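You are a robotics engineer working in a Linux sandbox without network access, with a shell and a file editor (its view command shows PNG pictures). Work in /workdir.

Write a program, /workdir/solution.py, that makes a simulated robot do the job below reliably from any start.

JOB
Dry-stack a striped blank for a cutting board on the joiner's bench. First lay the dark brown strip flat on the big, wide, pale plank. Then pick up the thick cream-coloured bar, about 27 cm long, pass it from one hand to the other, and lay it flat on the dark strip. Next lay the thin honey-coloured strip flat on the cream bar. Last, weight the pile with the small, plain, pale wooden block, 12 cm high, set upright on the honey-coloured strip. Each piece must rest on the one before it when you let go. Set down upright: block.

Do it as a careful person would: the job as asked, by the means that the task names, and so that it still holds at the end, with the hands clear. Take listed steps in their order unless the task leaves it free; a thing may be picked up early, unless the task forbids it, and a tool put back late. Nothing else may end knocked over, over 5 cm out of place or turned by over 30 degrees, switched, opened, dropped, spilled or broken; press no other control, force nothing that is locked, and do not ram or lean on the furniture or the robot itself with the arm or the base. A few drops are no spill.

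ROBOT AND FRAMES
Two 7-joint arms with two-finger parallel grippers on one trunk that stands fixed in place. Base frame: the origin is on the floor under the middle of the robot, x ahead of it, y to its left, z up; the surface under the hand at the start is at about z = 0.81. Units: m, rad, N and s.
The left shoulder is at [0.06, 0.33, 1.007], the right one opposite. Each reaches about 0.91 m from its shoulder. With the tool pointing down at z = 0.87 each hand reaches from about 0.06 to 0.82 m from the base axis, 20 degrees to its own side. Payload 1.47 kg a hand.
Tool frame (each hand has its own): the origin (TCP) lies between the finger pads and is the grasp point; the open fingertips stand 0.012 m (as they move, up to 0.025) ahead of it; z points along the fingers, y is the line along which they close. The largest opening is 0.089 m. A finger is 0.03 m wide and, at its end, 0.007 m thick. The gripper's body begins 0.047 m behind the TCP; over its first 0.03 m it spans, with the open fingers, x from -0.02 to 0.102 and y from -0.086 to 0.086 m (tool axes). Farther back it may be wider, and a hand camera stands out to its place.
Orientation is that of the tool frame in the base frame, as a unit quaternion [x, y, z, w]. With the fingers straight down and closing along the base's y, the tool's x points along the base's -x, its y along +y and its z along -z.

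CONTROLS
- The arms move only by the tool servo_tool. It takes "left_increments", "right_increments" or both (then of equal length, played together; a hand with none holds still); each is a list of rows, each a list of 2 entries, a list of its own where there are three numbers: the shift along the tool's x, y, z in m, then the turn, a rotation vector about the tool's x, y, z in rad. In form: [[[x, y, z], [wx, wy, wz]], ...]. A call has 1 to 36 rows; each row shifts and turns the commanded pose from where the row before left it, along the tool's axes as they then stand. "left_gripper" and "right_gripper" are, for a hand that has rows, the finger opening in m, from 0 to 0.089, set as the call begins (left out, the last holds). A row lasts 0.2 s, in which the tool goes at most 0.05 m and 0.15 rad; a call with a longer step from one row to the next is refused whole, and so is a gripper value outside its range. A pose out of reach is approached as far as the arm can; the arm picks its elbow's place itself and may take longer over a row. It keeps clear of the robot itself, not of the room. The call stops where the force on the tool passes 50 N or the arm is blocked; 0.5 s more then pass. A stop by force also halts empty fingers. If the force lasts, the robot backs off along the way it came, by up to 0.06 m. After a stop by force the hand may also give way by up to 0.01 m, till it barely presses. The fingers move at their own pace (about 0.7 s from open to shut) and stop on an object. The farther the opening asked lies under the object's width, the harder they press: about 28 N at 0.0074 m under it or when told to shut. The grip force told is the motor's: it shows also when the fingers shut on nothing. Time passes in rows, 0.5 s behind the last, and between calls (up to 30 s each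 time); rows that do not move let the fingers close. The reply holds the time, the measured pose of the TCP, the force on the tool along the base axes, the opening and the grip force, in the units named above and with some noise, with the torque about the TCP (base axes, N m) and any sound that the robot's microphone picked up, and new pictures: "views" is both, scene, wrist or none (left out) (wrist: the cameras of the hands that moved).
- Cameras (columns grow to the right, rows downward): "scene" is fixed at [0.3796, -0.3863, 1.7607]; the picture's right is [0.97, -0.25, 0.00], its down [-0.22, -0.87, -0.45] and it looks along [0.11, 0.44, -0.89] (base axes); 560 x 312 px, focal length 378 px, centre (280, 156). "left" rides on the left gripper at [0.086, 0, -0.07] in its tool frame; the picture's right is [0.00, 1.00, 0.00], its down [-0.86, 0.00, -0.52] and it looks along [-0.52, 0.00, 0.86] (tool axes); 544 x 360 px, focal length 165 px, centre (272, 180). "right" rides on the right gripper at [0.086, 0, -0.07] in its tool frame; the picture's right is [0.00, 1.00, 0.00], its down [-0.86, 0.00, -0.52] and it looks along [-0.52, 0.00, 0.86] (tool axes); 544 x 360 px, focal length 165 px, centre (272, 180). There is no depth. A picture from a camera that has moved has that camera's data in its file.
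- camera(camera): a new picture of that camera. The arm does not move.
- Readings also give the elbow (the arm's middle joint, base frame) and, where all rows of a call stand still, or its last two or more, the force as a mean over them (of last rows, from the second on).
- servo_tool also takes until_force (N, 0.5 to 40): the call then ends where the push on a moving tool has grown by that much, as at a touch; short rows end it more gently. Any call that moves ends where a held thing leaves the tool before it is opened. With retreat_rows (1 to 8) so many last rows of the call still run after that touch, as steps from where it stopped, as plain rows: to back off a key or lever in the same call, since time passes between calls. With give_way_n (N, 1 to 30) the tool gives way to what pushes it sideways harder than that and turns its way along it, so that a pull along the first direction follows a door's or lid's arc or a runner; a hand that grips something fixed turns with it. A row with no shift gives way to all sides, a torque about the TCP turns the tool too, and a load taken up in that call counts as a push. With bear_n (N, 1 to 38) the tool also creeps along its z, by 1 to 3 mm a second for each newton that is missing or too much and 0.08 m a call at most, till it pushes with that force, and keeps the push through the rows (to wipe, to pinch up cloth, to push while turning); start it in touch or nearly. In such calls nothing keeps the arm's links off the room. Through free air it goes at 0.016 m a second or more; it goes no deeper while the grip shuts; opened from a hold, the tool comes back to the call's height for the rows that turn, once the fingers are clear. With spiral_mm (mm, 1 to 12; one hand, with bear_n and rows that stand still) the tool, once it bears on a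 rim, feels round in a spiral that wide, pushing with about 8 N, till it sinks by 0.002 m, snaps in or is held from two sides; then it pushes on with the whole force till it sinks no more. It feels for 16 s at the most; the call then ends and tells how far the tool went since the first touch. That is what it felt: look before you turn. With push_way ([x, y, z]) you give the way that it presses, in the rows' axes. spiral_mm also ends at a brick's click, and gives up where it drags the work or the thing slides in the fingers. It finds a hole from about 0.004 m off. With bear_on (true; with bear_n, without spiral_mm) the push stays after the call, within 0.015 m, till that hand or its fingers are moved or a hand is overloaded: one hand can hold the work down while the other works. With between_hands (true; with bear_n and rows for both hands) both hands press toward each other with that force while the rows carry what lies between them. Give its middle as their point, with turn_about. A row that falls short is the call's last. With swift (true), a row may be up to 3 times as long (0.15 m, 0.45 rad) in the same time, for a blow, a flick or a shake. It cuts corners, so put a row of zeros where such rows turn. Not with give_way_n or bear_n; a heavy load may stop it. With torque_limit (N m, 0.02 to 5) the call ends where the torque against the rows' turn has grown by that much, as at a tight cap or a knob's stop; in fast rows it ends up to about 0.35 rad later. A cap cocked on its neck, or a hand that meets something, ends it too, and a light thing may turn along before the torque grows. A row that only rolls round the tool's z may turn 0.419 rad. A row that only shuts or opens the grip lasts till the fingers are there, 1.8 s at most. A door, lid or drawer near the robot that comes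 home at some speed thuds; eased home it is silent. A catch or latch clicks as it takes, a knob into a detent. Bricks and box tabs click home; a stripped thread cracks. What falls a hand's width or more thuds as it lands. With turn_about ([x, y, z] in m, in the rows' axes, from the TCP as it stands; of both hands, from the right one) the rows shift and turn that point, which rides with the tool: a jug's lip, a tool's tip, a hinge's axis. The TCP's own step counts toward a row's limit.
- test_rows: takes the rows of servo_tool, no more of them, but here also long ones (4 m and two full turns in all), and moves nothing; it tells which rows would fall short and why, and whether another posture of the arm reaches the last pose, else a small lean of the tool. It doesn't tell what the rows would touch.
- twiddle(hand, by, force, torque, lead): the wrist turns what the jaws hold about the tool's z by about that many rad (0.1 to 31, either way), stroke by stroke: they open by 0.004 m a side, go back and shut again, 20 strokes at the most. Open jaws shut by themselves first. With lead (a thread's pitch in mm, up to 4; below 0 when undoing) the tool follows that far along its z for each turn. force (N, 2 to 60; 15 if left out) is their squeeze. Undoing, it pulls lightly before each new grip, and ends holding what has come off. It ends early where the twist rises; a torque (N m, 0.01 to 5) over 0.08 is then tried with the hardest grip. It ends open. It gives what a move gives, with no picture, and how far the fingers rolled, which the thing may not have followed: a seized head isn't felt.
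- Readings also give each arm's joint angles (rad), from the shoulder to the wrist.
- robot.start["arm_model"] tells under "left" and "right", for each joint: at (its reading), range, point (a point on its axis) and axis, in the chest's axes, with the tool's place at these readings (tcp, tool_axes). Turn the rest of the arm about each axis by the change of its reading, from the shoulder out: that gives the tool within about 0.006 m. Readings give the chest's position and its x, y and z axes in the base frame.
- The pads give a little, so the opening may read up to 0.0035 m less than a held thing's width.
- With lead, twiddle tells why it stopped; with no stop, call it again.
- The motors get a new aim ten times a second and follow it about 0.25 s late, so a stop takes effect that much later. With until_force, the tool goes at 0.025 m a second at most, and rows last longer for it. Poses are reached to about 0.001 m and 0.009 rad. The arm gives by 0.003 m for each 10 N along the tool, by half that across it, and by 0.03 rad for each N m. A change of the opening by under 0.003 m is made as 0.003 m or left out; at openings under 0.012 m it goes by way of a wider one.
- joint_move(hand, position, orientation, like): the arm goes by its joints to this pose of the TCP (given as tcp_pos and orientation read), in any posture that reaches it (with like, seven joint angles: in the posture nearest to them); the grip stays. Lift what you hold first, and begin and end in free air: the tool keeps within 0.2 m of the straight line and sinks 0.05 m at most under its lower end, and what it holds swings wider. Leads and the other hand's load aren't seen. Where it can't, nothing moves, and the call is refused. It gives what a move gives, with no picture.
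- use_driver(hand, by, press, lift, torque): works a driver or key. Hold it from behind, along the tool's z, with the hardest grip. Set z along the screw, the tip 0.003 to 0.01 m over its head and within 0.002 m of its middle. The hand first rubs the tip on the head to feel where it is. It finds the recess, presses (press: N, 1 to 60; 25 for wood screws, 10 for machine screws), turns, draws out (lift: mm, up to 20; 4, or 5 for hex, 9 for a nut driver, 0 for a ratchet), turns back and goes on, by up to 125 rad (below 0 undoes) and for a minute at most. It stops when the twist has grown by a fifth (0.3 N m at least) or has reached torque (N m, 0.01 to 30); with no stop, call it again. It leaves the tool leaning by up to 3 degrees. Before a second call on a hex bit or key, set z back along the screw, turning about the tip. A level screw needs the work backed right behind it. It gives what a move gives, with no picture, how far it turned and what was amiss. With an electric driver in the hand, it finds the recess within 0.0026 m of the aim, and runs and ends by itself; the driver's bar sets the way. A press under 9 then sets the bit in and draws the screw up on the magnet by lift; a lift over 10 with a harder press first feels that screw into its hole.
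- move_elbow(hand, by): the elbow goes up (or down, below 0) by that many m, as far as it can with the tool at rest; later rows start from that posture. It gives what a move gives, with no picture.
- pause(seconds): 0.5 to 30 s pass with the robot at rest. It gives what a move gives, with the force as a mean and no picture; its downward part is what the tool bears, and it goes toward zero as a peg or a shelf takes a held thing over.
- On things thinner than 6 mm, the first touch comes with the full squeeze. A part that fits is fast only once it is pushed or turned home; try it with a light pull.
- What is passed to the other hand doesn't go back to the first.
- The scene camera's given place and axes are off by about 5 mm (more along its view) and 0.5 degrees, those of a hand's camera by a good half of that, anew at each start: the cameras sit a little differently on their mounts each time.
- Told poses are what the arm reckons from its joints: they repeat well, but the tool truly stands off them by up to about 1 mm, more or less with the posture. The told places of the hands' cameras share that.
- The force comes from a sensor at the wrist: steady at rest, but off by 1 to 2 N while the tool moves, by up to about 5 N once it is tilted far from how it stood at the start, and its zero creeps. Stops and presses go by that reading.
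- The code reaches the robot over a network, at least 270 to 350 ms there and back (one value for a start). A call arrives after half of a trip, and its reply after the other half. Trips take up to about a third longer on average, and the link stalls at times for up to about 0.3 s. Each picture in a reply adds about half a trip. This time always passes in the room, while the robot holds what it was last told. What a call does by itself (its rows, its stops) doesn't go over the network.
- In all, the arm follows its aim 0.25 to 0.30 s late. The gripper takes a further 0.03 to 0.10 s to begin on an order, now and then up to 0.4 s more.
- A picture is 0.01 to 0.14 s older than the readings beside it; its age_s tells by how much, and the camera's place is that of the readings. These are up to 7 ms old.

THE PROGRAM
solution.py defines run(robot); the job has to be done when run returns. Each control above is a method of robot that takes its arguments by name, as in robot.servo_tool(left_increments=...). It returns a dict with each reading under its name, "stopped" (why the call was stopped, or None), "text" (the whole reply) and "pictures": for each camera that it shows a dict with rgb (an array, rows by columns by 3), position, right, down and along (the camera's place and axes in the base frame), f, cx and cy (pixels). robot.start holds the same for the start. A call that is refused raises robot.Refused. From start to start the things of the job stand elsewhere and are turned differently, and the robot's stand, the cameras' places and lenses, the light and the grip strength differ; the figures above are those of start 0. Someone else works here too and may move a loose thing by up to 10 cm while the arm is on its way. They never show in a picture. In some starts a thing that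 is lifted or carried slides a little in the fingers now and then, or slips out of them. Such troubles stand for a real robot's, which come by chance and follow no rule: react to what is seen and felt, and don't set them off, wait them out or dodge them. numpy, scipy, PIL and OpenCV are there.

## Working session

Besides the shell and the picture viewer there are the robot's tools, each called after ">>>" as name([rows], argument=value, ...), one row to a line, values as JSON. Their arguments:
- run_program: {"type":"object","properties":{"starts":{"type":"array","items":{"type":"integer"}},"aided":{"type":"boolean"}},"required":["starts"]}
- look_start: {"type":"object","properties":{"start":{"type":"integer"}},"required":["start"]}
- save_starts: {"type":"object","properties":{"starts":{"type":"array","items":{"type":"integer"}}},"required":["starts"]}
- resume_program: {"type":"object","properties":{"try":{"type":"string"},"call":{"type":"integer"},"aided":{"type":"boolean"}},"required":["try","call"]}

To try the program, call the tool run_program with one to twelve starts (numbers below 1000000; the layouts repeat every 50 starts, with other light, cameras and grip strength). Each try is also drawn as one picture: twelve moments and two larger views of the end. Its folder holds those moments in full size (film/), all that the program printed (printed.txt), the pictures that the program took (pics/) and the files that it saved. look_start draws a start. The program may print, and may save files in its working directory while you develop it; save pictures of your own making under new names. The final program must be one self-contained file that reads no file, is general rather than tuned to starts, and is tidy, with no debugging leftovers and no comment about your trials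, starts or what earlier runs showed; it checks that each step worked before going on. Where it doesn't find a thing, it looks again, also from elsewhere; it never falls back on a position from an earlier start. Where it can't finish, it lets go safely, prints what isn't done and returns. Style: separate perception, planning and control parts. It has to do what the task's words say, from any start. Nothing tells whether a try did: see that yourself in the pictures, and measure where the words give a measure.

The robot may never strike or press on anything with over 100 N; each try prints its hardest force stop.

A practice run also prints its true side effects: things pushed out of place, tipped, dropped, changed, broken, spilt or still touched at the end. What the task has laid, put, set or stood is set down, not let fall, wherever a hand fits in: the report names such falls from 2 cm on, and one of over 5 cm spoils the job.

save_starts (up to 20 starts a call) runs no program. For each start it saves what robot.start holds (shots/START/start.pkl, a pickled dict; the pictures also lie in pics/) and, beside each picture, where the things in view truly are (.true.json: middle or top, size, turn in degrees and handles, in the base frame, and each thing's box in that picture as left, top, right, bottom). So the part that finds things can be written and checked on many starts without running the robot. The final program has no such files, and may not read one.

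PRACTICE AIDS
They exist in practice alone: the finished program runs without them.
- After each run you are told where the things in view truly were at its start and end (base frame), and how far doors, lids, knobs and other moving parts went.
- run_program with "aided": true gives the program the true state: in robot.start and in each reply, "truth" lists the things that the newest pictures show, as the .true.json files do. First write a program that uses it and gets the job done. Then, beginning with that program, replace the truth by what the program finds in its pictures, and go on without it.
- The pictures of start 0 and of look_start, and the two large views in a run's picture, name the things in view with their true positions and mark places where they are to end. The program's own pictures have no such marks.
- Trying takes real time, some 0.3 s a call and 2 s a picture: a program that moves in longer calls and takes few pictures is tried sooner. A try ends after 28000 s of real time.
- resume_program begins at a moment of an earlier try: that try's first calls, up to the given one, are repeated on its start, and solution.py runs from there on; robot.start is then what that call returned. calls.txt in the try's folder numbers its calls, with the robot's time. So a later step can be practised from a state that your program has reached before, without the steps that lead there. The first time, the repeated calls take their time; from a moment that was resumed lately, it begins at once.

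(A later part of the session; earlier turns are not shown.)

```bash
cd /workdir && cat src/00_head.py src/10_geometry.py src/20_perception.py
```

```text
"""Dry-stack a cutting-board blank: dark strip, cream bar, honey strip, block.

The file has five parts:
  geometry    poses, boxes and the shape of the arms
  perception  finds the pieces and the clutter in the pictures of the hand cameras
  planning    chooses grasps and paths by simulating the arms
  control     drives the robot
  job         the steps in their order, each checked before the next
"""
from contextlib import suppress
from copy import copy
from dataclasses import dataclass, replace
from functools import cache
from itertools import product

import cv2
import numpy as np
from scipy import fft, ndimage, optimize
from scipy.spatial.transform import Rotation

HANDS = ("left", "right")
SIDE = {"left": 1.0, "right": -1.0}
OTHER = {"left": "right", "right": "left"}
UP = np.array([0.0, 0.0, 1.0])
WIDE_OPEN = 0.089

BENCH_Z = 0.81
BENCH_AREA = ((0.14, 1.00), (-0.62, 0.80))      # x and y range that is searched and mapped
NEAREST_BENCH_FRONT = 0.24                      # x of the bench's front edge, till it has been measured
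BENCH_DEPTH = 0.61                              # from the front edge to the wall
RACK_SETBACK, RACK_Z = 0.335, 1.16              # the timber rack overhangs all beyond this, above this height


@dataclass(frozen=True)
class Piece:
    """A wooden cuboid. `tint` is its colour against the plank's: log brightness, redness, saturation."""
    name: str
    size: tuple
    tint: tuple
    tint_spread: tuple


PLANK = Piece("plank", (0.66, 0.20, 0.020), (0.0, 0.0, 0.0), (0.45, 0.04, 0.03))
WALNUT = Piece("dark strip", (0.28, 0.05, 0.014), (-0.75, 0.149, 0.015), (0.45, 0.05, 0.06))
BAR = Piece("cream bar", (0.27, 0.06, 0.022), (0.0, 0.0, 0.0), (0.55, 0.04, 0.03))
OAK = Piece("honey strip", (0.24, 0.05, 0.014), (-0.37, -0.06, 0.127), (0.55, 0.05, 0.04))
BLOCK = Piece("block", (0.07, 0.04, 0.120), (-0.20, 0.052, 0.025), (0.90, 0.05, 0.04))
PILE = (PLANK, WALNUT, BAR, OAK, BLOCK)         # from the bottom up; the last size of each ends vertical


class Trouble(Exception):
    """A step went wrong in a way that a fresh look and another try may mend."""


# ======================================================================================
# Geometry. Poses are 4 x 4 matrices; most functions also take stacks of them.
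# ======================================================================================

def pose_of(position=(0.0, 0.0, 0.0), rotation=np.eye(3)):
    position, rotation = np.asarray(position, float), np.asarray(rotation, float)
    pose = np.zeros(np.broadcast_shapes(position.shape[:-1], rotation.shape[:-2]) + (4, 4))
    pose[..., :3, :3], pose[..., :3, 3], pose[..., 3, 3] = rotation, position, 1.0
    return pose


def transposed(matrix):
    return np.swapaxes(matrix, -1, -2)


def inverse(pose):
    rotation = transposed(pose[..., :3, :3])
    return pose_of(-(rotation @ pose[..., :3, 3:])[..., 0], rotation)


def transform(pose, points):
    return points @ transposed(pose[..., :3, :3]) + pose[..., None, :3, 3]


def turn(vector):
    """Rotation matrices of rotation vectors."""
    vector = np.asarray(vector, float)
    return Rotation.from_rotvec(vector.reshape(-1, 3)).as_matrix().reshape(vector.shape[:-1] + (3, 3))


def turn_vector(rotation):
    """Rotation vectors of rotation matrices."""
    return Rotation.from_matrix(rotation.reshape(-1, 3, 3)).as_rotvec().reshape(rotation.shape[:-1])


def yaw_turn(angle):
    return turn(np.multiply.outer(angle, UP))


def shifted(pose, shift):
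    return pose_of(pose[..., :3, 3] + shift, pose[..., :3, :3])


def twisted(pose, twist):
    """The pose shifted and turned about its own origin, both in the base frame's axes."""
    return pose_of(pose[:3, 3] + twist[..., :3], turn(twist[..., 3:]) @ pose[:3, :3])


def unit(vectors):
    return vectors / np.maximum(np.linalg.norm(vectors, axis=-1, keepdims=True), 1e-9)


def swing_between(first, last):
    """Rotation vectors of the shortest turns that take unit vectors onto others."""
    normal = np.cross(first, last)
    angle = np.arctan2(np.linalg.norm(normal, axis=-1), np.sum(first * last, axis=-1))
    return unit(normal) * angle[..., None]


def backed(pose, distance):
    """A tool pose drawn back along its fingers."""
    return shifted(pose, -np.asarray(distance) * pose[..., :3, 2])


def tool_rotation(heading, lean, spin):
    """Fingers leaning from straight down towards `heading`; spin 0 has the camera under them (degrees)."""
    heading, lean, spin = np.radians([heading, lean, spin])
    return yaw_turn(heading) @ turn([0.0, np.pi - lean, 0.0]) @ yaw_turn(-spin)


@dataclass(frozen=True, eq=False)
class Box:
    """A piece at a pose."""
    piece: Piece
    pose: np.ndarray

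    @property
    def centre(self):
        return self.pose[:3, 3]

    @property
    def axes(self):
        return self.pose[:3, :3]

    @property
    def half(self):
        return np.array(self.piece.size) / 2

    @property
    def vertical(self):
        """Index of the axis that is nearest to the vertical."""
        return int(np.argmax(np.abs(self.axes[2])))

    @property
    def long_way(self):
        """The longer of the two level axes."""
        return self.axes[:, np.argmax(self.half * (np.arange(3) != self.vertical))]

    @property
    def tilt(self):
        """Angle from the attitude that the piece has in the pile."""
        return np.arccos(min(1.0, abs(self.axes[2, 2])))

    @property
    def bottom(self):
        return self.centre[2] - np.abs(self.axes[2]) @ self.half

    @property
    def top(self):
        return self.centre[2] + np.abs(self.axes[2]) @ self.half

    @property
    def level_axes(self):
        """The axes as they would stand with the box lying evenly on its lowest face."""
        upward = self.axes[:, self.vertical] * np.sign(self.axes[2, self.vertical])
        return turn(swing_between(upward, UP)) @ self.axes

    @property
    def corners(self):
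        return transform(self.pose, self.half * list(product((-1, 1), repeat=3)))

    def at(self, pose):
        return replace(self, pose=pose)

    def named_like(self, other):
        """The same box, with its axes given the senses that are nearest to another's."""
        senses = np.array([(1, 1, 1), (1, -1, -1), (-1, 1, -1), (-1, -1, 1)])
        return self.at(pose_of(self.centre, self.axes * senses[np.argmax(senses @ np.diag(self.axes.T @ other.axes))]))

    def distance(self, points):
        """Signed distance of points from the surface."""
        beyond = np.abs(np.tensordot(self.axes, points - self.centre, (0, -1))).T - self.half
        x, y, z = beyond.T
        outside = np.sqrt(np.maximum(x, 0.0) ** 2 + np.maximum(y, 0.0) ** 2 + np.maximum(z, 0.0) ** 2)
        return outside + np.minimum(np.maximum(np.maximum(x, y), z), 0.0)

    def hides(self, eye, points):
        """Whether the box lies between `eye` and each point."""
        origin, way = (eye - self.centre) @ self.axes, (points - eye) @ self.axes
        way = np.where(np.abs(way) < 1e-9, 1e-9, way)
        near, far = (-self.half - origin) / way, (self.half - origin) / way
        enters, leaves = np.minimum(near, far).max(axis=-1), np.maximum(near, far).min(axis=-1)
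        return (enters < leaves) & (leaves > 0.0) & (enters < 0.99)

    def edge_points(self, spacing, margin=0.0):
        """Points on the twelve edges in the box's frame, and the index of the axis each edge follows."""
        points, follows = [], []
        for axis in range(3):
            reach = self.half[axis] - margin
            steps = np.linspace(-reach, reach, max(2, int(2 * reach / spacing) + 1))
            for signs in product((-1, 1), repeat=2):
                edge = np.tile(np.insert(signs, axis, 0) * self.half, (len(steps), 1))
                edge[:, axis] = steps
                points.append(edge)
                follows += [axis] * len(steps)
        return np.concatenate(points), np.array(follows)


def gap_between(first, second):
    """How far a box has moved: the mean way from each of its corners to the nearest of the other's."""
    return np.linalg.norm(first.corners[:, None] - second.corners, axis=2).min(axis=1).mean()


def finger_advance(opening):
    """How far the linkage has carried the fingers forward from where they stand when wide open."""
    sideways = 0.0355 - (WIDE_OPEN - np.asarray(opening)) / 2
    return np.sqrt(0.055 ** 2 - sideways ** 2) - 0.042


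def fingertip_depth(opening):
    return 0.012 + finger_advance(opening)


@cache
def hand_spheres(opening):
    """The hand as rows of x, y, z, radius in the tool frame."""
    gap, ahead = opening / 2, finger_advance(opening)
    blades = [(edge * (0.015 - radius), gap + radius, z + ahead, radius) for edge in (-1, 0, 1)
              for z, radius in ((0.0084, 0.0036), (-0.001, 0.0062), (-0.016, 0.008))]
    links = [(0.0, gap + 0.014, ahead - 0.036, 0.015), (0.0, gap + 0.027, ahead - 0.052, 0.016),
             (0.0, 0.045, -0.078, 0.026), (0.0, 0.018, -0.070, 0.023), (0.0, 0.025, -0.110, 0.036)]
    middle = [(0.086, 0.0, -0.072, 0.024), (0.055, 0.0, -0.110, 0.020), (0.0, 0.0, -0.145, 0.041),
              (-0.048, 0.0, -0.120, 0.027), (-0.048, 0.0, -0.160, 0.027), (0.0, 0.0, -0.195, 0.043),
              (0.0, 0.0, -0.257, 0.050)]
    mirror = np.array([1, -1, 1, 1])
    return np.concatenate([blades, blades * mirror, links, links * mirror, middle])


class Arm:
    """Kinematics and bulk of one arm, for whole stacks of joint vectors."""

    # Link, then x, y, z from the shoulder with all joints of the left arm at zero, then radius.
    BULK = np.array([
        (2, 0.052, 0.000, 0.293, 0.060), (3, 0.052, -0.050, 0.293, 0.052), (3, -0.025, -0.020, 0.340, 0.057),
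        (3, -0.025, 0.000, 0.410, 0.050), (3, -0.025, 0.000, 0.470, 0.048), (4, -0.025, 0.025, 0.510, 0.045),
        (4, -0.025, 0.055, 0.555, 0.038), (4, -0.025, 0.060, 0.595, 0.038), (4, -0.025, 0.050, 0.635, 0.044),
        (5, -0.025, -0.020, 0.635, 0.048), (5, -0.065, -0.010, 0.650, 0.050)])

    def __init__(self, hand, start):
        model = start["arm_model"][hand]
        chest = pose_of(start["chest position"], np.transpose(start["chest axes"]))
        self.points = transform(chest, np.array(model["point"], float))
        self.axes = unit(np.array(model["axis"], float) @ chest[:3, :3].T)
        self.tool = chest @ pose_of(model["tcp"], Rotation.from_matrix(np.transpose(model["tool_axes"])).as_matrix())
        self.at, self.limits = np.array(model["at"]), np.array(model["range"])
        self.shoulder = self.points[0]
        self.bulk_links = self.BULK[:, 0].astype(int)
        at_zero = self.shoulder + self.BULK[:, 1:4] * (1.0, SIDE[hand], 1.0)
        self.bulk = transform(inverse(self.links(np.zeros(7))[self.bulk_links]), at_zero[:, None])
        self.column = [(*self.shoulder[:2], self.shoulder[2] + z, 0.075) for z in (-0.18, -0.09, 0.0)]

    def links(self, joints):
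        """How each link has moved from where the model has it."""
        turns = turn((joints - self.at)[..., None] * self.axes)
        links = pose_of(self.points - (turns @ self.points[..., None])[..., 0], turns)
        for k in range(1, 7):
            links[..., k, :, :] = links[..., k - 1, :, :] @ links[..., k, :, :]
        return links

    def tool_pose(self, joints):
        return self.links(joints)[..., 6, :, :] @ self.tool

    def spheres(self, joints):
        """Rows of x, y, z, radius from the elbow to the wrist."""
        centres = transform(self.links(joints)[..., self.bulk_links, :, :], self.bulk)[..., 0, :]
        return np.concatenate([centres, np.broadcast_to(self.BULK[:, 4:], centres.shape[:-1] + (1,))], axis=-1)

    def strain(self, joints, miss):
        """Cost of standing near a joint's end, stretched out, with the wrist bent backwards, or off the goal."""
        play = np.minimum(joints - self.limits[:, 0], self.limits[:, 1] - joints).min(axis=1)
        return (1.5 * np.maximum(1 - play / 0.25, 0.0) ** 2 + 8 * np.maximum(0.85 - joints[:, 3], 0.0)
                + 1.5 * np.clip(0.4 - joints[:, 5], 0.0, 0.6) + 2000 * np.maximum(miss - 0.002, 0.0))

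    def follow(self, joints, targets):
        """Joints after a small step to the target poses with least joint motion, and the miss in metres."""
        free = np.ones(joints.shape)
        for _ in range(3):
            links = self.links(joints)
            tool = links[:, 6] @ self.tool
            spin = targets[:, :3, :3] @ transposed(tool[:, :3, :3])
            error = np.concatenate([targets[:, :3, 3] - tool[:, :3, 3],
                                    (spin - transposed(spin))[:, (2, 0, 1), (1, 2, 0)] / 2], axis=1)
            axes = (links[..., :3, :3] @ self.axes[..., None])[..., 0]
            levers = tool[:, None, :3, 3] - transform(links, self.points[:, None])[:, :, 0]
            columns = np.concatenate([np.cross(axes, levers), axes], axis=2) * free[..., None]
            step = columns @ np.linalg.solve(transposed(columns) @ columns + 2e-5 * np.eye(6), error[..., None])
            wanted = joints + np.clip(step[..., 0], -0.5, 0.5)
            joints = np.clip(wanted, *self.limits.T)
            free *= joints == wanted
        return joints, np.linalg.norm(error * (1, 1, 1, 0.2, 0.2, 0.2), axis=1)


def placed_spheres(pose, spheres):
    """Rows of x, y, z, radius carried from a pose's frame into the base frame."""
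    centres = transform(pose, spheres[..., :3])
    return np.concatenate([centres, np.broadcast_to(spheres[..., 3:], centres.shape[:-1] + (1,))], axis=-1)


# ======================================================================================
# Perception. Pieces are found by the outline and tint of their top face, then fitted by all
# their edges. The same fit corrects the camera mounts. Clutter comes from stereo.
# ======================================================================================

CHANNEL_WEIGHTS = np.float32([1.0, 2.5, 2.5])
TINT_AXES = np.float32([[1, 0, 0], [0, 1, -1], [0.09, 0.5, 0.5]])              # shade deepens every colour a little
ON_A_SURFACE = np.eye(6)[[0, 1, 5]] * np.array([[0.02], [0.02], [0.2]])       # twists, scaled to their spread
ANYHOW = np.diag([0.02, 0.02, 0.02, 0.2, 0.2, 0.2])
ATTITUDES = turn(np.pi / 2 * np.array([[0, -1, 0], [1, 0, 0], [0, 0, 0]]))    # with the first, second, third size up
WIDE_REACHES = (0.012, 0.010, 0.008, 0.007)                                   # of the first steps of a rough fit
LEANS = 0.5 * np.array([(0, 0), (1, 0), (-1, 0), (0, 1), (0, -1)])            # about a box's two level axes
PUSH_REACH, FALL_REACH = 0.13, 0.2                                            # how far a piece gets by mishap
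MOUNT_SPREAD = np.array([0.003, 0.003, 0.005, 0.006, 0.006, 0.006])


def lookup(image, pixels):
    """Bilinear samples of an image at an array of (column, row)."""
    flat = np.clip(pixels, -10, 1e4).astype(np.float32).reshape(-1, 2)
    padded = np.pad(flat, ((0, 256 - len(flat) % 256), (0, 0))).reshape(-1, 256, 2)
    values = cv2.remap(image, padded, None, cv2.INTER_LINEAR).reshape((-1,) + image.shape[2:])
< truncated lines 334-373 >
..., opening, other_arm)

    @property
    def pose(self):
        return self.told @ twisted(np.eye(4), self.camera.mount)

    @property
    def eye(self):
        return self.pose[:3, 3]

    def rays(self):
        """Per pixel the way it looks in the base frame, one unit deep."""
        rows, columns = np.indices(self.colour.shape[:2])
        local = np.dstack([(np.dstack([columns, rows]) - self.middle) / self.f, np.ones(rows.shape)])
        return local @ self.pose[:3, :3].T

    def project(self, points):
        pose = self.pose
        local = (points - pose[:3, 3]) @ pose[:3, :3]
        depth = np.maximum(local[..., 2], 1e-3)
        return local[..., :2] / depth[..., None] * self.f + self.middle, depth

    def shows(self, points, others=()):
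        """Whether each point is in the picture, with neither the robot nor another piece before it."""
        seen = lookup(self.clear, self.project(points)[0]) > 0.99
        for box in others:
            seen &= ~box.hides(self.eye, points)
        return seen

    def covered_by(self, boxes):
        """Which pixels show one of the boxes or lie just beside it."""
        covered = np.zeros(self.clear.shape, np.uint8)
        for box in boxes:
            pixels, depth = self.project(transform(box.pose, box.edge_points(0.02)[0]))
            if (depth > 0.02).any():
                cv2.fillConvexPoly(covered, cv2.convexHull(np.int32(pixels[depth > 0.02])), 1)
        return cv2.dilate(covered, np.ones((11, 11), np.uint8)) > 0

    def likeness(self, piece, pixels):
        """How well the colour at these pixels fits the piece, from 0 to 1."""
        off = lookup(self.tints, pixels) - self.camera.white - np.float32(piece.tint)
        return np.exp(-0.5 * ((off / np.float32(piece.tint_spread)) ** 2).sum(axis=-1))

    def _without_robot(self, tool, opening, other_arm):
        clear = np.zeros(self.colour.shape[:2], np.uint8)
        clear[2:-2, 2:-2] = 1
        gap, ahead = opening / 2, finger_advance(opening)
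        blade = [(gap, 0.012), (gap + 0.007, 0.012), (gap, -0.034), (gap + 0.016, -0.030)]
        link = [(gap, -0.034), (gap + 0.020, -0.026), (gap + 0.040, -0.048), (gap + 0.030, -0.066), (0.012, -0.066)]
        parts = [[(x, side * y, z + ahead) for x in (-0.016, 0.016) for y, z in outline]
                 for side in (-1, 1) for outline in (blade, link)]
        parts.append(list(product((-0.02, 0.02), (-0.045, 0.045), (-0.044, -0.08))))
        for corners in parts:
            pixels = self.project(transform(tool, np.array(corners)))[0]
            cv2.fillConvexPoly(clear, cv2.convexHull(np.round(pixels).astype(np.int32)), 0)
        ways = unit(self.rays()).astype(np.float32)
        for *centre, radius in other_arm:
            towards = centre - self.eye
            clear[ways @ towards.astype(np.float32) > np.sqrt(max(towards @ towards - radius ** 2, 0.0))] = 0
        return cv2.erode(clear, np.ones((9, 9), np.uint8)).astype(np.float32)


def balance_white(views):
    """Take the palest wide patch on the front of the bench, the plank, as each camera's reference colour."""
    x, y = np.meshgrid(np.arange(0.25, 0.62, 0.005), np.arange(-0.2, 0.6, 0.005))
    points = np.dstack([x, y, np.full(x.shape, BENCH_Z + PLANK.size[2])]).reshape(-1, 3)
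    for camera in {view.camera for view in views}:
        colours = np.concatenate([lookup(view.tints, view.project(points[view.shows(points)])[0])
                                  for view in views if view.camera is camera])
        camera.white = np.median(colours[colours[:, 0] > np.percentile(colours[:, 0], 65)], axis=0)


@dataclass
class Outline:
    """Points on those edges of a box that one view shows, with the edges' normals in the picture."""
    local: np.ndarray
    follows: np.ndarray
    normals: np.ndarray

    @classmethod
    def of(cls, box, view, others):
        local, follows = box.edge_points(0.008, margin=0.003)
        eye = (view.eye - box.centre) @ box.axes
        facing = (np.sign(local) * (eye - local) > 0.002) & (np.arange(3) != follows[:, None])
        points = transform(box.pose, local)
        keep = facing.any(axis=1) & view.shows(points, others)
        points, follows = points[keep], follows[keep]
        along = unit(view.project(points + 0.001 * box.axes.T[follows])[0] - view.project(points)[0])
        return cls(local[keep], follows, along[:, ::-1] * (1, -1))

    def strength(self, view, poses):
        """Edge strength at each point, for one pose of the box or a stack of them."""
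        return edge_strength(lookup(view.edges, view.project(transform(poses, self.local))[0]), self.normals)


def edge_misses(box, view, others, reach):
    """Where the pictured edges lie off the box's: points, pixel gradients, misses in pixels, weights."""
    outline = Outline.of(box, view, others)
    points = transform(box.pose, outline.local)
    pixels, depth = view.project(points)
    radius = np.maximum(reach * view.f / depth, 1.5)[:, None]
    offsets = radius * np.linspace(-1.5, 1.5, 25)
    normals = outline.normals[:, None]
    strength = edge_strength(lookup(view.edges, pixels[:, None] + offsets[..., None] * normals), normals)
    peaks = (strength[:, 1:-1] >= strength[:, :-2]) & (strength[:, 1:-1] >= strength[:, 2:])
    merit = np.pad(peaks, ((0, 0), (1, 1))) * strength * np.exp(-(offsets / radius) ** 2)
    best = merit.argmax(axis=1)[:, None]
    around = strength ** 4 * (np.abs(offsets - np.take_along_axis(offsets, best, 1)) < 1.2) + 1e-12
    misses = (around * offsets).sum(axis=1) / around.sum(axis=1)
    slant = ((pixels - view.middle) * outline.normals).sum(axis=1)
    gradients = np.column_stack([view.f * outline.normals, -slant]) / depth[:, None] @ view.pose[:3, :3].T
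    return points, gradients, misses, merit.max(axis=1, initial=0.0) ** 2


def fit_edges(boxes, views, freedom, others=(), reaches=(0.006, 0.004, 0.003, 0.002, 0.002), cameras=()):
    """Move the boxes by the twists in `freedom`, and the mounts of `cameras`, till their edges fit."""
    size = len(freedom)
    shared = len(boxes) * size
    values = np.concatenate([np.zeros(shared), *(camera.mount / MOUNT_SPREAD for camera in cameras)])
    fitted = list(boxes)
    for reach in reaches:
        normal, pull = np.eye(len(values)), -values
        for (k, box), view in product(enumerate(fitted), views):
            around = [*others, *fitted[:k], *fitted[k + 1:]]
            points, gradients, misses, weights = edge_misses(box, view, around, reach)
            rows = np.zeros((len(points), len(values)))
            rows[:, k * size:(k + 1) * size] = np.hstack(
                [gradients, np.cross(points - box.centre, gradients)]) @ freedom.T
            if view.camera in cameras:
                first, axes = shared + 6 * cameras.index(view.camera), view.pose[:3, :3]
                rows[:, first:first + 6] = -np.hstack(
                    [gradients @ axes, np.cross(points - view.eye, gradients) @ axes]) * MOUNT_SPREAD
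            normal += 0.5 * (rows.T * weights) @ rows
            pull = pull + 0.5 * (rows.T * weights) @ misses
        values = values + np.linalg.solve(normal, pull)
        fitted = [box.at(twisted(box.pose, values[k * size:(k + 1) * size] @ freedom)) for k, box in enumerate(boxes)]
        for camera, mount in zip(cameras, values[shared:].reshape(-1, 6)):
            camera.mount = mount * MOUNT_SPREAD
    return fitted


@dataclass(frozen=True)
class Evidence:
    """How well pictures bear out a box: mean edge strength, fit of tint, share of its top rim in view."""
    edges: float
    tint: float
    seen: float

    @property
    def score(self):
        return self.edges * min(1.0, 0.3 + self.tint) * min(1.0, 0.5 + self.seen)

    @property
    def convincing(self):
        return self.score > 0.17

    @property
    def sure(self):
        return self.score > 0.33

    @property
    def certain(self):
        return self.score > 0.42

    def beats(self, other):
        return self.score > 1.2 * other.score


def weigh(box, views, others=()):
    rim, _ = box.edge_points(0.01)
    rim = rim[rim[:, box.vertical] * np.sign(box.axes[2, box.vertical]) > box.half[box.vertical] * 0.99]
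    inside = rim * np.where(np.arange(3) == box.vertical, 1.0, 0.6)
    rim, inside = transform(box.pose, rim), transform(box.pose, inside)
    sums, counts, tints, seen = np.zeros(3), np.zeros(3), [], np.zeros(len(rim), bool)
    for view in views:
        outline = Outline.of(box, view, others)
        sums += np.bincount(outline.follows, outline.strength(view, box.pose), 3)
        counts += np.bincount(outline.follows, minlength=3)
        from_above = unit(view.eye - inside)[:, 2] > 0.1
        tints.append(view.likeness(box.piece, view.project(inside[view.shows(inside, others) & from_above])[0]))
        seen |= view.shows(rim, others)
    tints, shares = np.concatenate(tints), np.sqrt(counts)       # short edges must not be outvoted by long ones
    edges = shares @ (sums / (counts + 1)) / (shares.sum() + 1e-9)
    return Evidence(edges, (tints.sum() + 0.5) / (len(tints) + 1), seen.mean())


def vertical_edges(feet, height, views):
    """For each foot point, how strongly the pictures show an upright edge of this height on it."""
    total, looks = 0.0, 3.0
    for view in views:
        way = unit(view.project(feet + height * UP)[0] - view.project(feet)[0])
        for share in (0.2, 0.45, 0.7, 0.9):
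            points = feet + share * height * UP
            seen = view.shows(points)
            total = total + seen * edge_strength(lookup(view.edges, view.project(points)[0]), way[..., ::-1] * (1, -1))
            looks = looks + seen
    return total / looks


def top_face_candidates(piece, attitude, floor, views, area, others, count):
    """The likeliest boxes for a piece that rests in `attitude` at height `floor` within `area`."""
    step, headings = 0.004, np.radians(np.arange(0.0, 180.0, 3.0))
    length, width, height = np.abs(attitude) @ piece.size
    x, y = np.meshgrid(*(np.arange(low, high, step) for low, high in area))
    points = np.dstack([x, y, np.full(x.shape, floor + height)])
    tensor, tint, looks = np.zeros(x.shape + (3,), np.float32), np.zeros(x.shape, np.float32), 0.0
    for view in views:
        pixels, depth = view.project(points)
        weight = (view.shows(points, others) * np.minimum(1.0, 0.3 / depth)).astype(np.float32)
        tensor += weight[..., None] * edge_tensor(lookup(view.colour, pixels))
        tint += weight * view.likeness(piece, pixels)
        looks = looks + weight
    tensor, tint, seen = tensor / (looks[..., None] + 0.5), tint / (looks + 1e-6), np.float32(looks > 0)
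    foot = np.dstack([x, y, np.full(x.shape, floor + 0.006)])
    for box in others:
        taken = box.distance(foot) < 0
        tint[taken], seen[taken] = -2.0, 1.0

    span = int(np.hypot(length, width) / 2 / step) + 5
    shape = [fft.next_fast_len(max(size + span, 2 * span + 1), real=True) for size in seen.shape]

    def spectrum(image):
        return fft.rfft2(np.float32(image), shape)

    def mean_under(mask, image_spectrum):
        """The mean of an image over the seen part of a symmetric mask, wherever that is laid."""
        kernel = spectrum(mask / mask.sum())
        total, share = (np.roll(fft.irfft2(layer * kernel, shape), (-span, -span), (0, 1))[:len(x), :x.shape[1]]
                        for layer in (image_spectrum, seen_spectrum))
        return total / (share + 0.25)

    seen_spectrum, tint_spectrum, halo = spectrum(seen), spectrum(tint), spectrum(np.maximum(tint, 0.0))
    posts = spectrum(vertical_edges(foot, height, views)) if height > 0.05 else None
    offsets = np.dstack(np.meshgrid(*[np.arange(-span, span + 1) * step] * 2))
    scores = []
    for heading in headings:
        along, across = np.float32(yaw_turn(heading).T[:2, :2])
        past_end, past_side = np.abs(offsets @ along) - length / 2, np.abs(offsets @ across) - width / 2
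        past = np.maximum(past_end, past_side)
        sides, ends = (np.maximum(1 - np.abs(edge) / step, 0) * (past < step) for edge in (past_side, past_end))
        score = (mean_under(sides, spectrum(edge_strength(tensor, across)))
                 + 0.6 * mean_under(ends, spectrum(edge_strength(tensor, along))))
        if posts is None:
            score -= 0.3 * mean_under((past > step) & (past < 4 * step), halo)
        else:
            score += 1.5 * mean_under(sides * ends, posts)
        fill = mean_under(past < -step, tint_spectrum)
        scores.append(score * np.clip(0.3 + 2 * fill, 0.0, 1.0) + 0.6 * fill)
    best, heading = np.max(scores, axis=0), headings[np.argmax(scores, axis=0)]
    peaks = np.flatnonzero(best == ndimage.maximum_filter(best, size=7))
    return [Box(piece, pose_of((x.flat[k], y.flat[k], floor + height / 2), yaw_turn(heading.flat[k]) @ attitude))
            for k in peaks[np.argsort(-best.flat[peaks])[:count]]]


def slide_lengthwise(box, views, others, reach):
    """The long edges don't fix a strip along its length: put it where its end edges show best."""
    shifts = np.arange(-reach, reach + 1e-4, 0.001)
    poses = shifted(box.pose, shifts[:, None] * box.axes[:, np.argmax(box.half)])
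    total = -np.abs(shifts)
    for view in views:
        outline = Outline.of(box, view, others)
        total += outline.strength(view, poses)[:, outline.follows != np.argmax(box.half)].sum(axis=1)
    return box.at(poses[np.argmax(total)])


def refine(box, views, others, freedom=ON_A_SURFACE, slide=0.03):
    box, = fit_edges([box], views, freedom, others, reaches=(0.006, 0.004, 0.003))
    if box.vertical != np.argmax(box.half):
        box = slide_lengthwise(box, views, others, slide)
    return fit_edges([box], views, freedom, others, reaches=(0.003, 0.002, 0.002))[0]


def best_of(boxes, views, others):
    """The box that the pictures bear out best, and its evidence."""
    return max(((box, weigh(box, views, others)) for box in boxes), key=lambda pair: pair[1].score)


def search(piece, views, others, area=BENCH_AREA, attitude=np.eye(3), floor=BENCH_Z, count=5):
    candidates = top_face_candidates(piece, attitude, floor, views, area, others, count)
    return best_of([refine(box, views, others) for box in candidates], views, others)


def find_pieces(views, cameras):
    """Search the bench for all pieces, the plainest first; each one found sharpens the camera mounts."""
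    balance_white(views)
    found = []
    for piece in PILE:
        box, evidence = search(piece, views, found)
        reaches = (0.006, 0.005, 0.004, 0.003, 0.002, 0.002)
        found = fit_edges([*found, box], views, ON_A_SURFACE, cameras=cameras,
                          reaches=reaches if found else WIDE_REACHES + reaches)
    found = [refine(box, views, [other for other in found if other is not box]) for box in found]
    return fit_edges(found, views, ON_A_SURFACE, cameras=cameras, reaches=(0.003, 0.002, 0.002))
```

```bash
cd /workdir && cat src/25_scene.py
```

```text
def settled(box, others):
    """The box as it would come to rest, at its place and heading, on the bench and on the others."""
    order = [axis for axis in range(3) if axis != box.vertical]
    level = box.level_axes
    spans = [np.linspace(-1, 1, int(box.half[axis] / 0.002)) * (box.half[axis] - 0.003) for axis in order]
    under = np.array(list(product(*spans))) @ level.T[order]
    floor = np.full(len(under), BENCH_Z)
    for other in others:
        if other.top < box.bottom + 0.05:
            at_its_height = (box.centre + under) * (1, 1, 0) + other.centre[2] * UP
            floor = np.where(other.distance(at_its_height) < 0, np.maximum(floor, other.top), floor)
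    plane = optimize.linprog(UP, A_ub=-(under + UP), b_ub=-floor, bounds=(None, None)).x
    normal = unit(np.append(-plane[:2], 1.0))
    height = plane[2] + box.half[box.vertical] / normal[2]
    return box.at(pose_of((*box.centre[:2], height), turn(swing_between(UP, normal)) @ level))


def area_round(box, radius):
    """The x and y range that holds the box wherever it lies within `radius` of its place."""
    reach = radius + np.hypot(*np.sort(box.half)[1:])
    return [(middle - reach, middle + reach) for middle in box.centre[:2]]


def relocate(box, views, others):
    """Find a box again where it was or, on strong evidence alone, pushed some way over the same surface."""
    stayed = best_of([refine(box, views, others, slide=slide) for slide in (0.0, 0.03, 0.11)], views, others)
    if stayed[1].sure:
        return stayed
    area = area_round(box, PUSH_REACH)
    moved, evidence = search(box.piece, views, others, area, ATTITUDES[box.vertical], box.bottom, count=3)
    if evidence.sure and evidence.beats(stayed[1]) and gap_between(moved, box) < PUSH_REACH + 0.02:
        return moved.named_like(box), evidence
    return stayed


def nudge(box, views, others):
    """A resting box corrected from close by, and its evidence. Its far end is too aslant to correct it lengthwise."""
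    freedom = np.array([[*0.001 * box.long_way, 0, 0, 0], [*0.01 * np.cross(UP, box.long_way), 0, 0, 0],
                        [0, 0, 0, *0.03 * UP]])
    return best_of(fit_edges([box], views, freedom, others), views, others)


def gripped(box, tool, views, others):
    """A held box corrected for sliding and tipping between the pads, and its evidence.

    A strip's ends show too poorly from the hand to tell a slide along it, and it lies as safely with one.
    """
    across, lengthwise = tool[:3, 1], box.axes[:, np.argmax(box.half)]
    sideways, play = np.cross(across, lengthwise), 0.01 if box.piece is BLOCK else 0.001
    freedom = np.kron(np.eye(2), [across, lengthwise, sideways]) * [[0.002], [play], [0.01], [0.15], [0.02], [0.02]]
    slides = [0.0, *(0.012 * np.kron([[1], [-1]], [lengthwise, sideways]) if box.piece is BLOCK else [])]
    return best_of([fit_edges([box.at(shifted(box.pose, slide))], views, freedom, others)[0] for slide in slides],
                   views, others)


def has_room(box, others):
    """Whether a box reaches neither into the bench nor into another."""
    points = transform(box.pose, box.edge_points(0.01)[0])
    return box.bottom > BENCH_Z - 0.004 and all(other.distance(points).min() > -0.004 for other in others)


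def find_fallen(piece, views, others, area):
    """Search an area for a piece that may have toppled, and may lie or lean on the others or on the clutter."""
    attitudes = ATTITUDES if piece is BLOCK else ATTITUDES[2:]
    highest = max(BENCH_Z + 0.04, *(box.top for box in others if box.piece is not BLOCK))
    resting, propped = [], []
    for attitude, floor in product(attitudes, np.arange(BENCH_Z, highest + 0.01, 0.018)):
        for box in top_face_candidates(piece, attitude, floor, views, area, others, 2):
            leans = LEANS @ np.delete(box.axes.T, box.vertical, axis=0)
            propped += [fit_edges([box.at(pose)], views, ANYHOW, others, WIDE_REACHES)[0]
                        for pose in pose_of(box.centre, turn(leans) @ box.axes)]
            box, = fit_edges([settled(box, others)], views, ON_A_SURFACE, others, WIDE_REACHES)
            resting.append(settled(refine(settled(box, others), views, others), others))
    propped.sort(key=lambda box: -weigh(box, views, others).score)
    propped = [refine(box, views, others, ANYHOW) for box in propped[:8]]
    resting = best_of(resting, views, others)
    propped = best_of([resting[0], *(box for box in propped if has_room(box, others))], views, others)
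    return propped if propped[1].beats(resting[1]) else resting


def fallen_from(box, before):
    """The box with its third axis told from its opposite: it still points up, or away from the foot it toppled over."""
    away = (box.centre - before.centre) * (1, 1, 0) if before.vertical == 2 else before.axes[:, 2]
    sense = np.copysign(1.0, box.axes[:, 2] @ (UP if box.vertical == 2 else away))
    return box.at(pose_of(box.centre, box.axes * (1.0, sense, sense)))


def find_again(box, views, others):
    """Find a piece after a setback: at its last place, else fallen near that, else on the best evidence anywhere."""
    best = relocate(box, views, others)
    if not best[1].certain:
        fallen, evidence = find_fallen(box.piece, views, others, area_round(box, FALL_REACH))
        if evidence.sure and evidence.beats(best[1]):
            best = fallen_from(fallen, box), evidence
    if not best[1].sure:
        fallen, evidence = find_fallen(box.piece, views, others, BENCH_AREA)
        if evidence.certain:
            best = fallen_from(fallen, box), evidence
    return best


def bench_front(views, boxes):
    """The x of the bench's front edge, where the dark floor gives way to the lighter top."""
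    x, y = np.meshgrid(np.arange(0.18, 0.42, 0.003), np.arange(-0.45, 0.70, 0.01), indexing="ij")
    points = np.dstack([x, y, np.full(x.shape, BENCH_Z)])
    rise, looks = 0.0, 50
    for view in views:
        brightness, seen = lookup(view.tints, view.project(points)[0])[..., 0], view.shows(points, boxes)
        seen = seen[4:] & seen[:-4]
        rise, looks = rise + (seen * (brightness[4:] - brightness[:-4])).sum(axis=1), looks + seen.sum(axis=1)
    rise = rise / looks
    return x[rise.argmax() + 2, 0] if rise.max() > 0.4 else NEAREST_BENCH_FRONT


def smoothed_costs(costs, small_step=0.15, jump=1.5):
    """Semi-global matching: add to each cost that of the best profile leading to it from four sides."""
    total = np.zeros_like(costs)
    for axis in (0, 1):
        lines = np.moveaxis(costs, axis, 0)
        count = lines.shape[1]
        lines = np.concatenate([lines, lines[::-1]], axis=1)
        for k in range(1, len(lines)):
            before = lines[k - 1] - lines[k - 1].min(axis=-1, keepdims=True)
            stepped = cv2.erode(before, np.ones((1, 3), np.uint8)) + small_step
            lines[k] += np.minimum(np.minimum(before, stepped), jump)
        total += np.moveaxis(lines[:, :count] + lines[::-1, count:], 0, axis)
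    return total


def stereo_heights(view, partners):
    """At half resolution, the height of what each pixel shows, and whether that is sure."""
    def halved(source):
        return cv2.resize(np.dstack([source.colour, source.clear]), None, fx=0.5, fy=0.5, interpolation=cv2.INTER_AREA)

    def plane_to_picture(source, height):
        lens = np.column_stack([np.eye(3, 2) * source.f / 2, np.append(source.middle / 2 - 0.25, 1.0)])
        return lens @ source.pose[:3, :3].T @ np.column_stack([np.eye(3, 2), height * UP - source.eye])

    def detail(image, local_share=1.0):
        return cv2.transform(np.abs(image - local_share * cv2.blur(image, (5, 5))), np.float32([[1, 2, 2, 0]]))

    own, theirs = halved(view), [halved(partner) for partner in partners]
    contrast = cv2.blur(detail(own), (5, 5)) + 0.04
    levels, costs = BENCH_Z + np.arange(-0.008, 0.21, 0.008), []
    for level in levels:
        total = looks = np.zeros_like(contrast)
        for partner, image in zip(partners, theirs):
            warp = plane_to_picture(view, level) @ np.linalg.inv(plane_to_picture(partner, level))
            warped = cv2.warpPerspective(image, warp, own.shape[1::-1])
            shown = warped[..., 3] * own[..., 3] > 0.99
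            total, looks = total + shown * np.minimum(detail(warped - own, 0.8) / contrast, 1.0), looks + shown
        costs.append((cv2.blur(total, (3, 3)) + 0.1) / (cv2.blur(looks, (3, 3)) + 0.2))
    costs = smoothed_costs(np.dstack(costs))
    heights = levels[costs.argmin(axis=2)]
    rival = np.where(np.abs(levels - heights[..., None]) > 0.04, costs, np.inf).min(axis=2)
    downward = unit(view.rays()[::2, ::2])[..., 2] < -0.2
    return heights, (rival - costs.min(axis=2) > 0.6) & (own[..., 3] > 0.99) & downward


class Clutter:
    """All that stands on the bench besides the pieces, as a height map with its distance field."""

    STEP = 0.01
    CORNER = np.array([BENCH_AREA[0][0], BENCH_AREA[1][0], BENCH_Z])
    SHAPE = (*(round((high - low) / 0.01) for low, high in BENCH_AREA), 36)

    def __init__(self, heights):
        self.heights = np.broadcast_to(heights, self.SHAPE[:2])
        solid = self.cells()[..., 2] < self.heights[..., None]
        solid[0, 0, 0] = True
        depth = ndimage.distance_transform_edt(solid)
        self.field = self.STEP * np.where(solid, 0.5 - depth, ndimage.distance_transform_edt(~solid) - 0.5)

    @classmethod
    def cells(cls):
        return cls.CORNER + cls.STEP * (np.moveaxis(np.indices(cls.SHAPE), 0, -1) + 0.5)

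    @classmethod
    def seen_in(cls, views, boxes):
        """A cell is filled where the views that put a surface there outvote those that see through it."""
        cells = cls.cells()[:, :, 3:18]
        filled, empty = np.zeros((2, *cells.shape[:3]))
        for view in views:
            partners = [other for other in views if other is not view and other.camera is view.camera
                        and other.pose[:3, 2] @ view.pose[:3, 2] > 0.9]
            if not partners:
                continue
            heights, sure = stereo_heights(view, partners)
            sure &= ~view.covered_by(boxes)[::2, ::2]
            height, voting = np.moveaxis(lookup(np.float32(np.dstack([heights, sure])), view.project(cells)[0] / 2), -1, 0)
            above = np.where(voting > 0.99, cells[..., 2] - height, -1.0)
            empty += above > 0.012
            filled += (above < 0.005) & (above > -0.025)
        lumps, count = ndimage.label((filled >= 2) & (filled >= 0.7 * empty))
        standing = np.bincount(lumps[:, :, :7].ravel(), minlength=count + 1) >= 12
        return cls((standing[lumps] * (lumps > 0) * (cells[..., 2] + cls.STEP / 2)).max(axis=2))

    def distance(self, points):
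        index = np.clip((points - self.CORNER) / self.STEP, 0, np.subtract(self.SHAPE, 1)).astype(int)
        return self.field[index[..., 0], index[..., 1], index[..., 2]]
```

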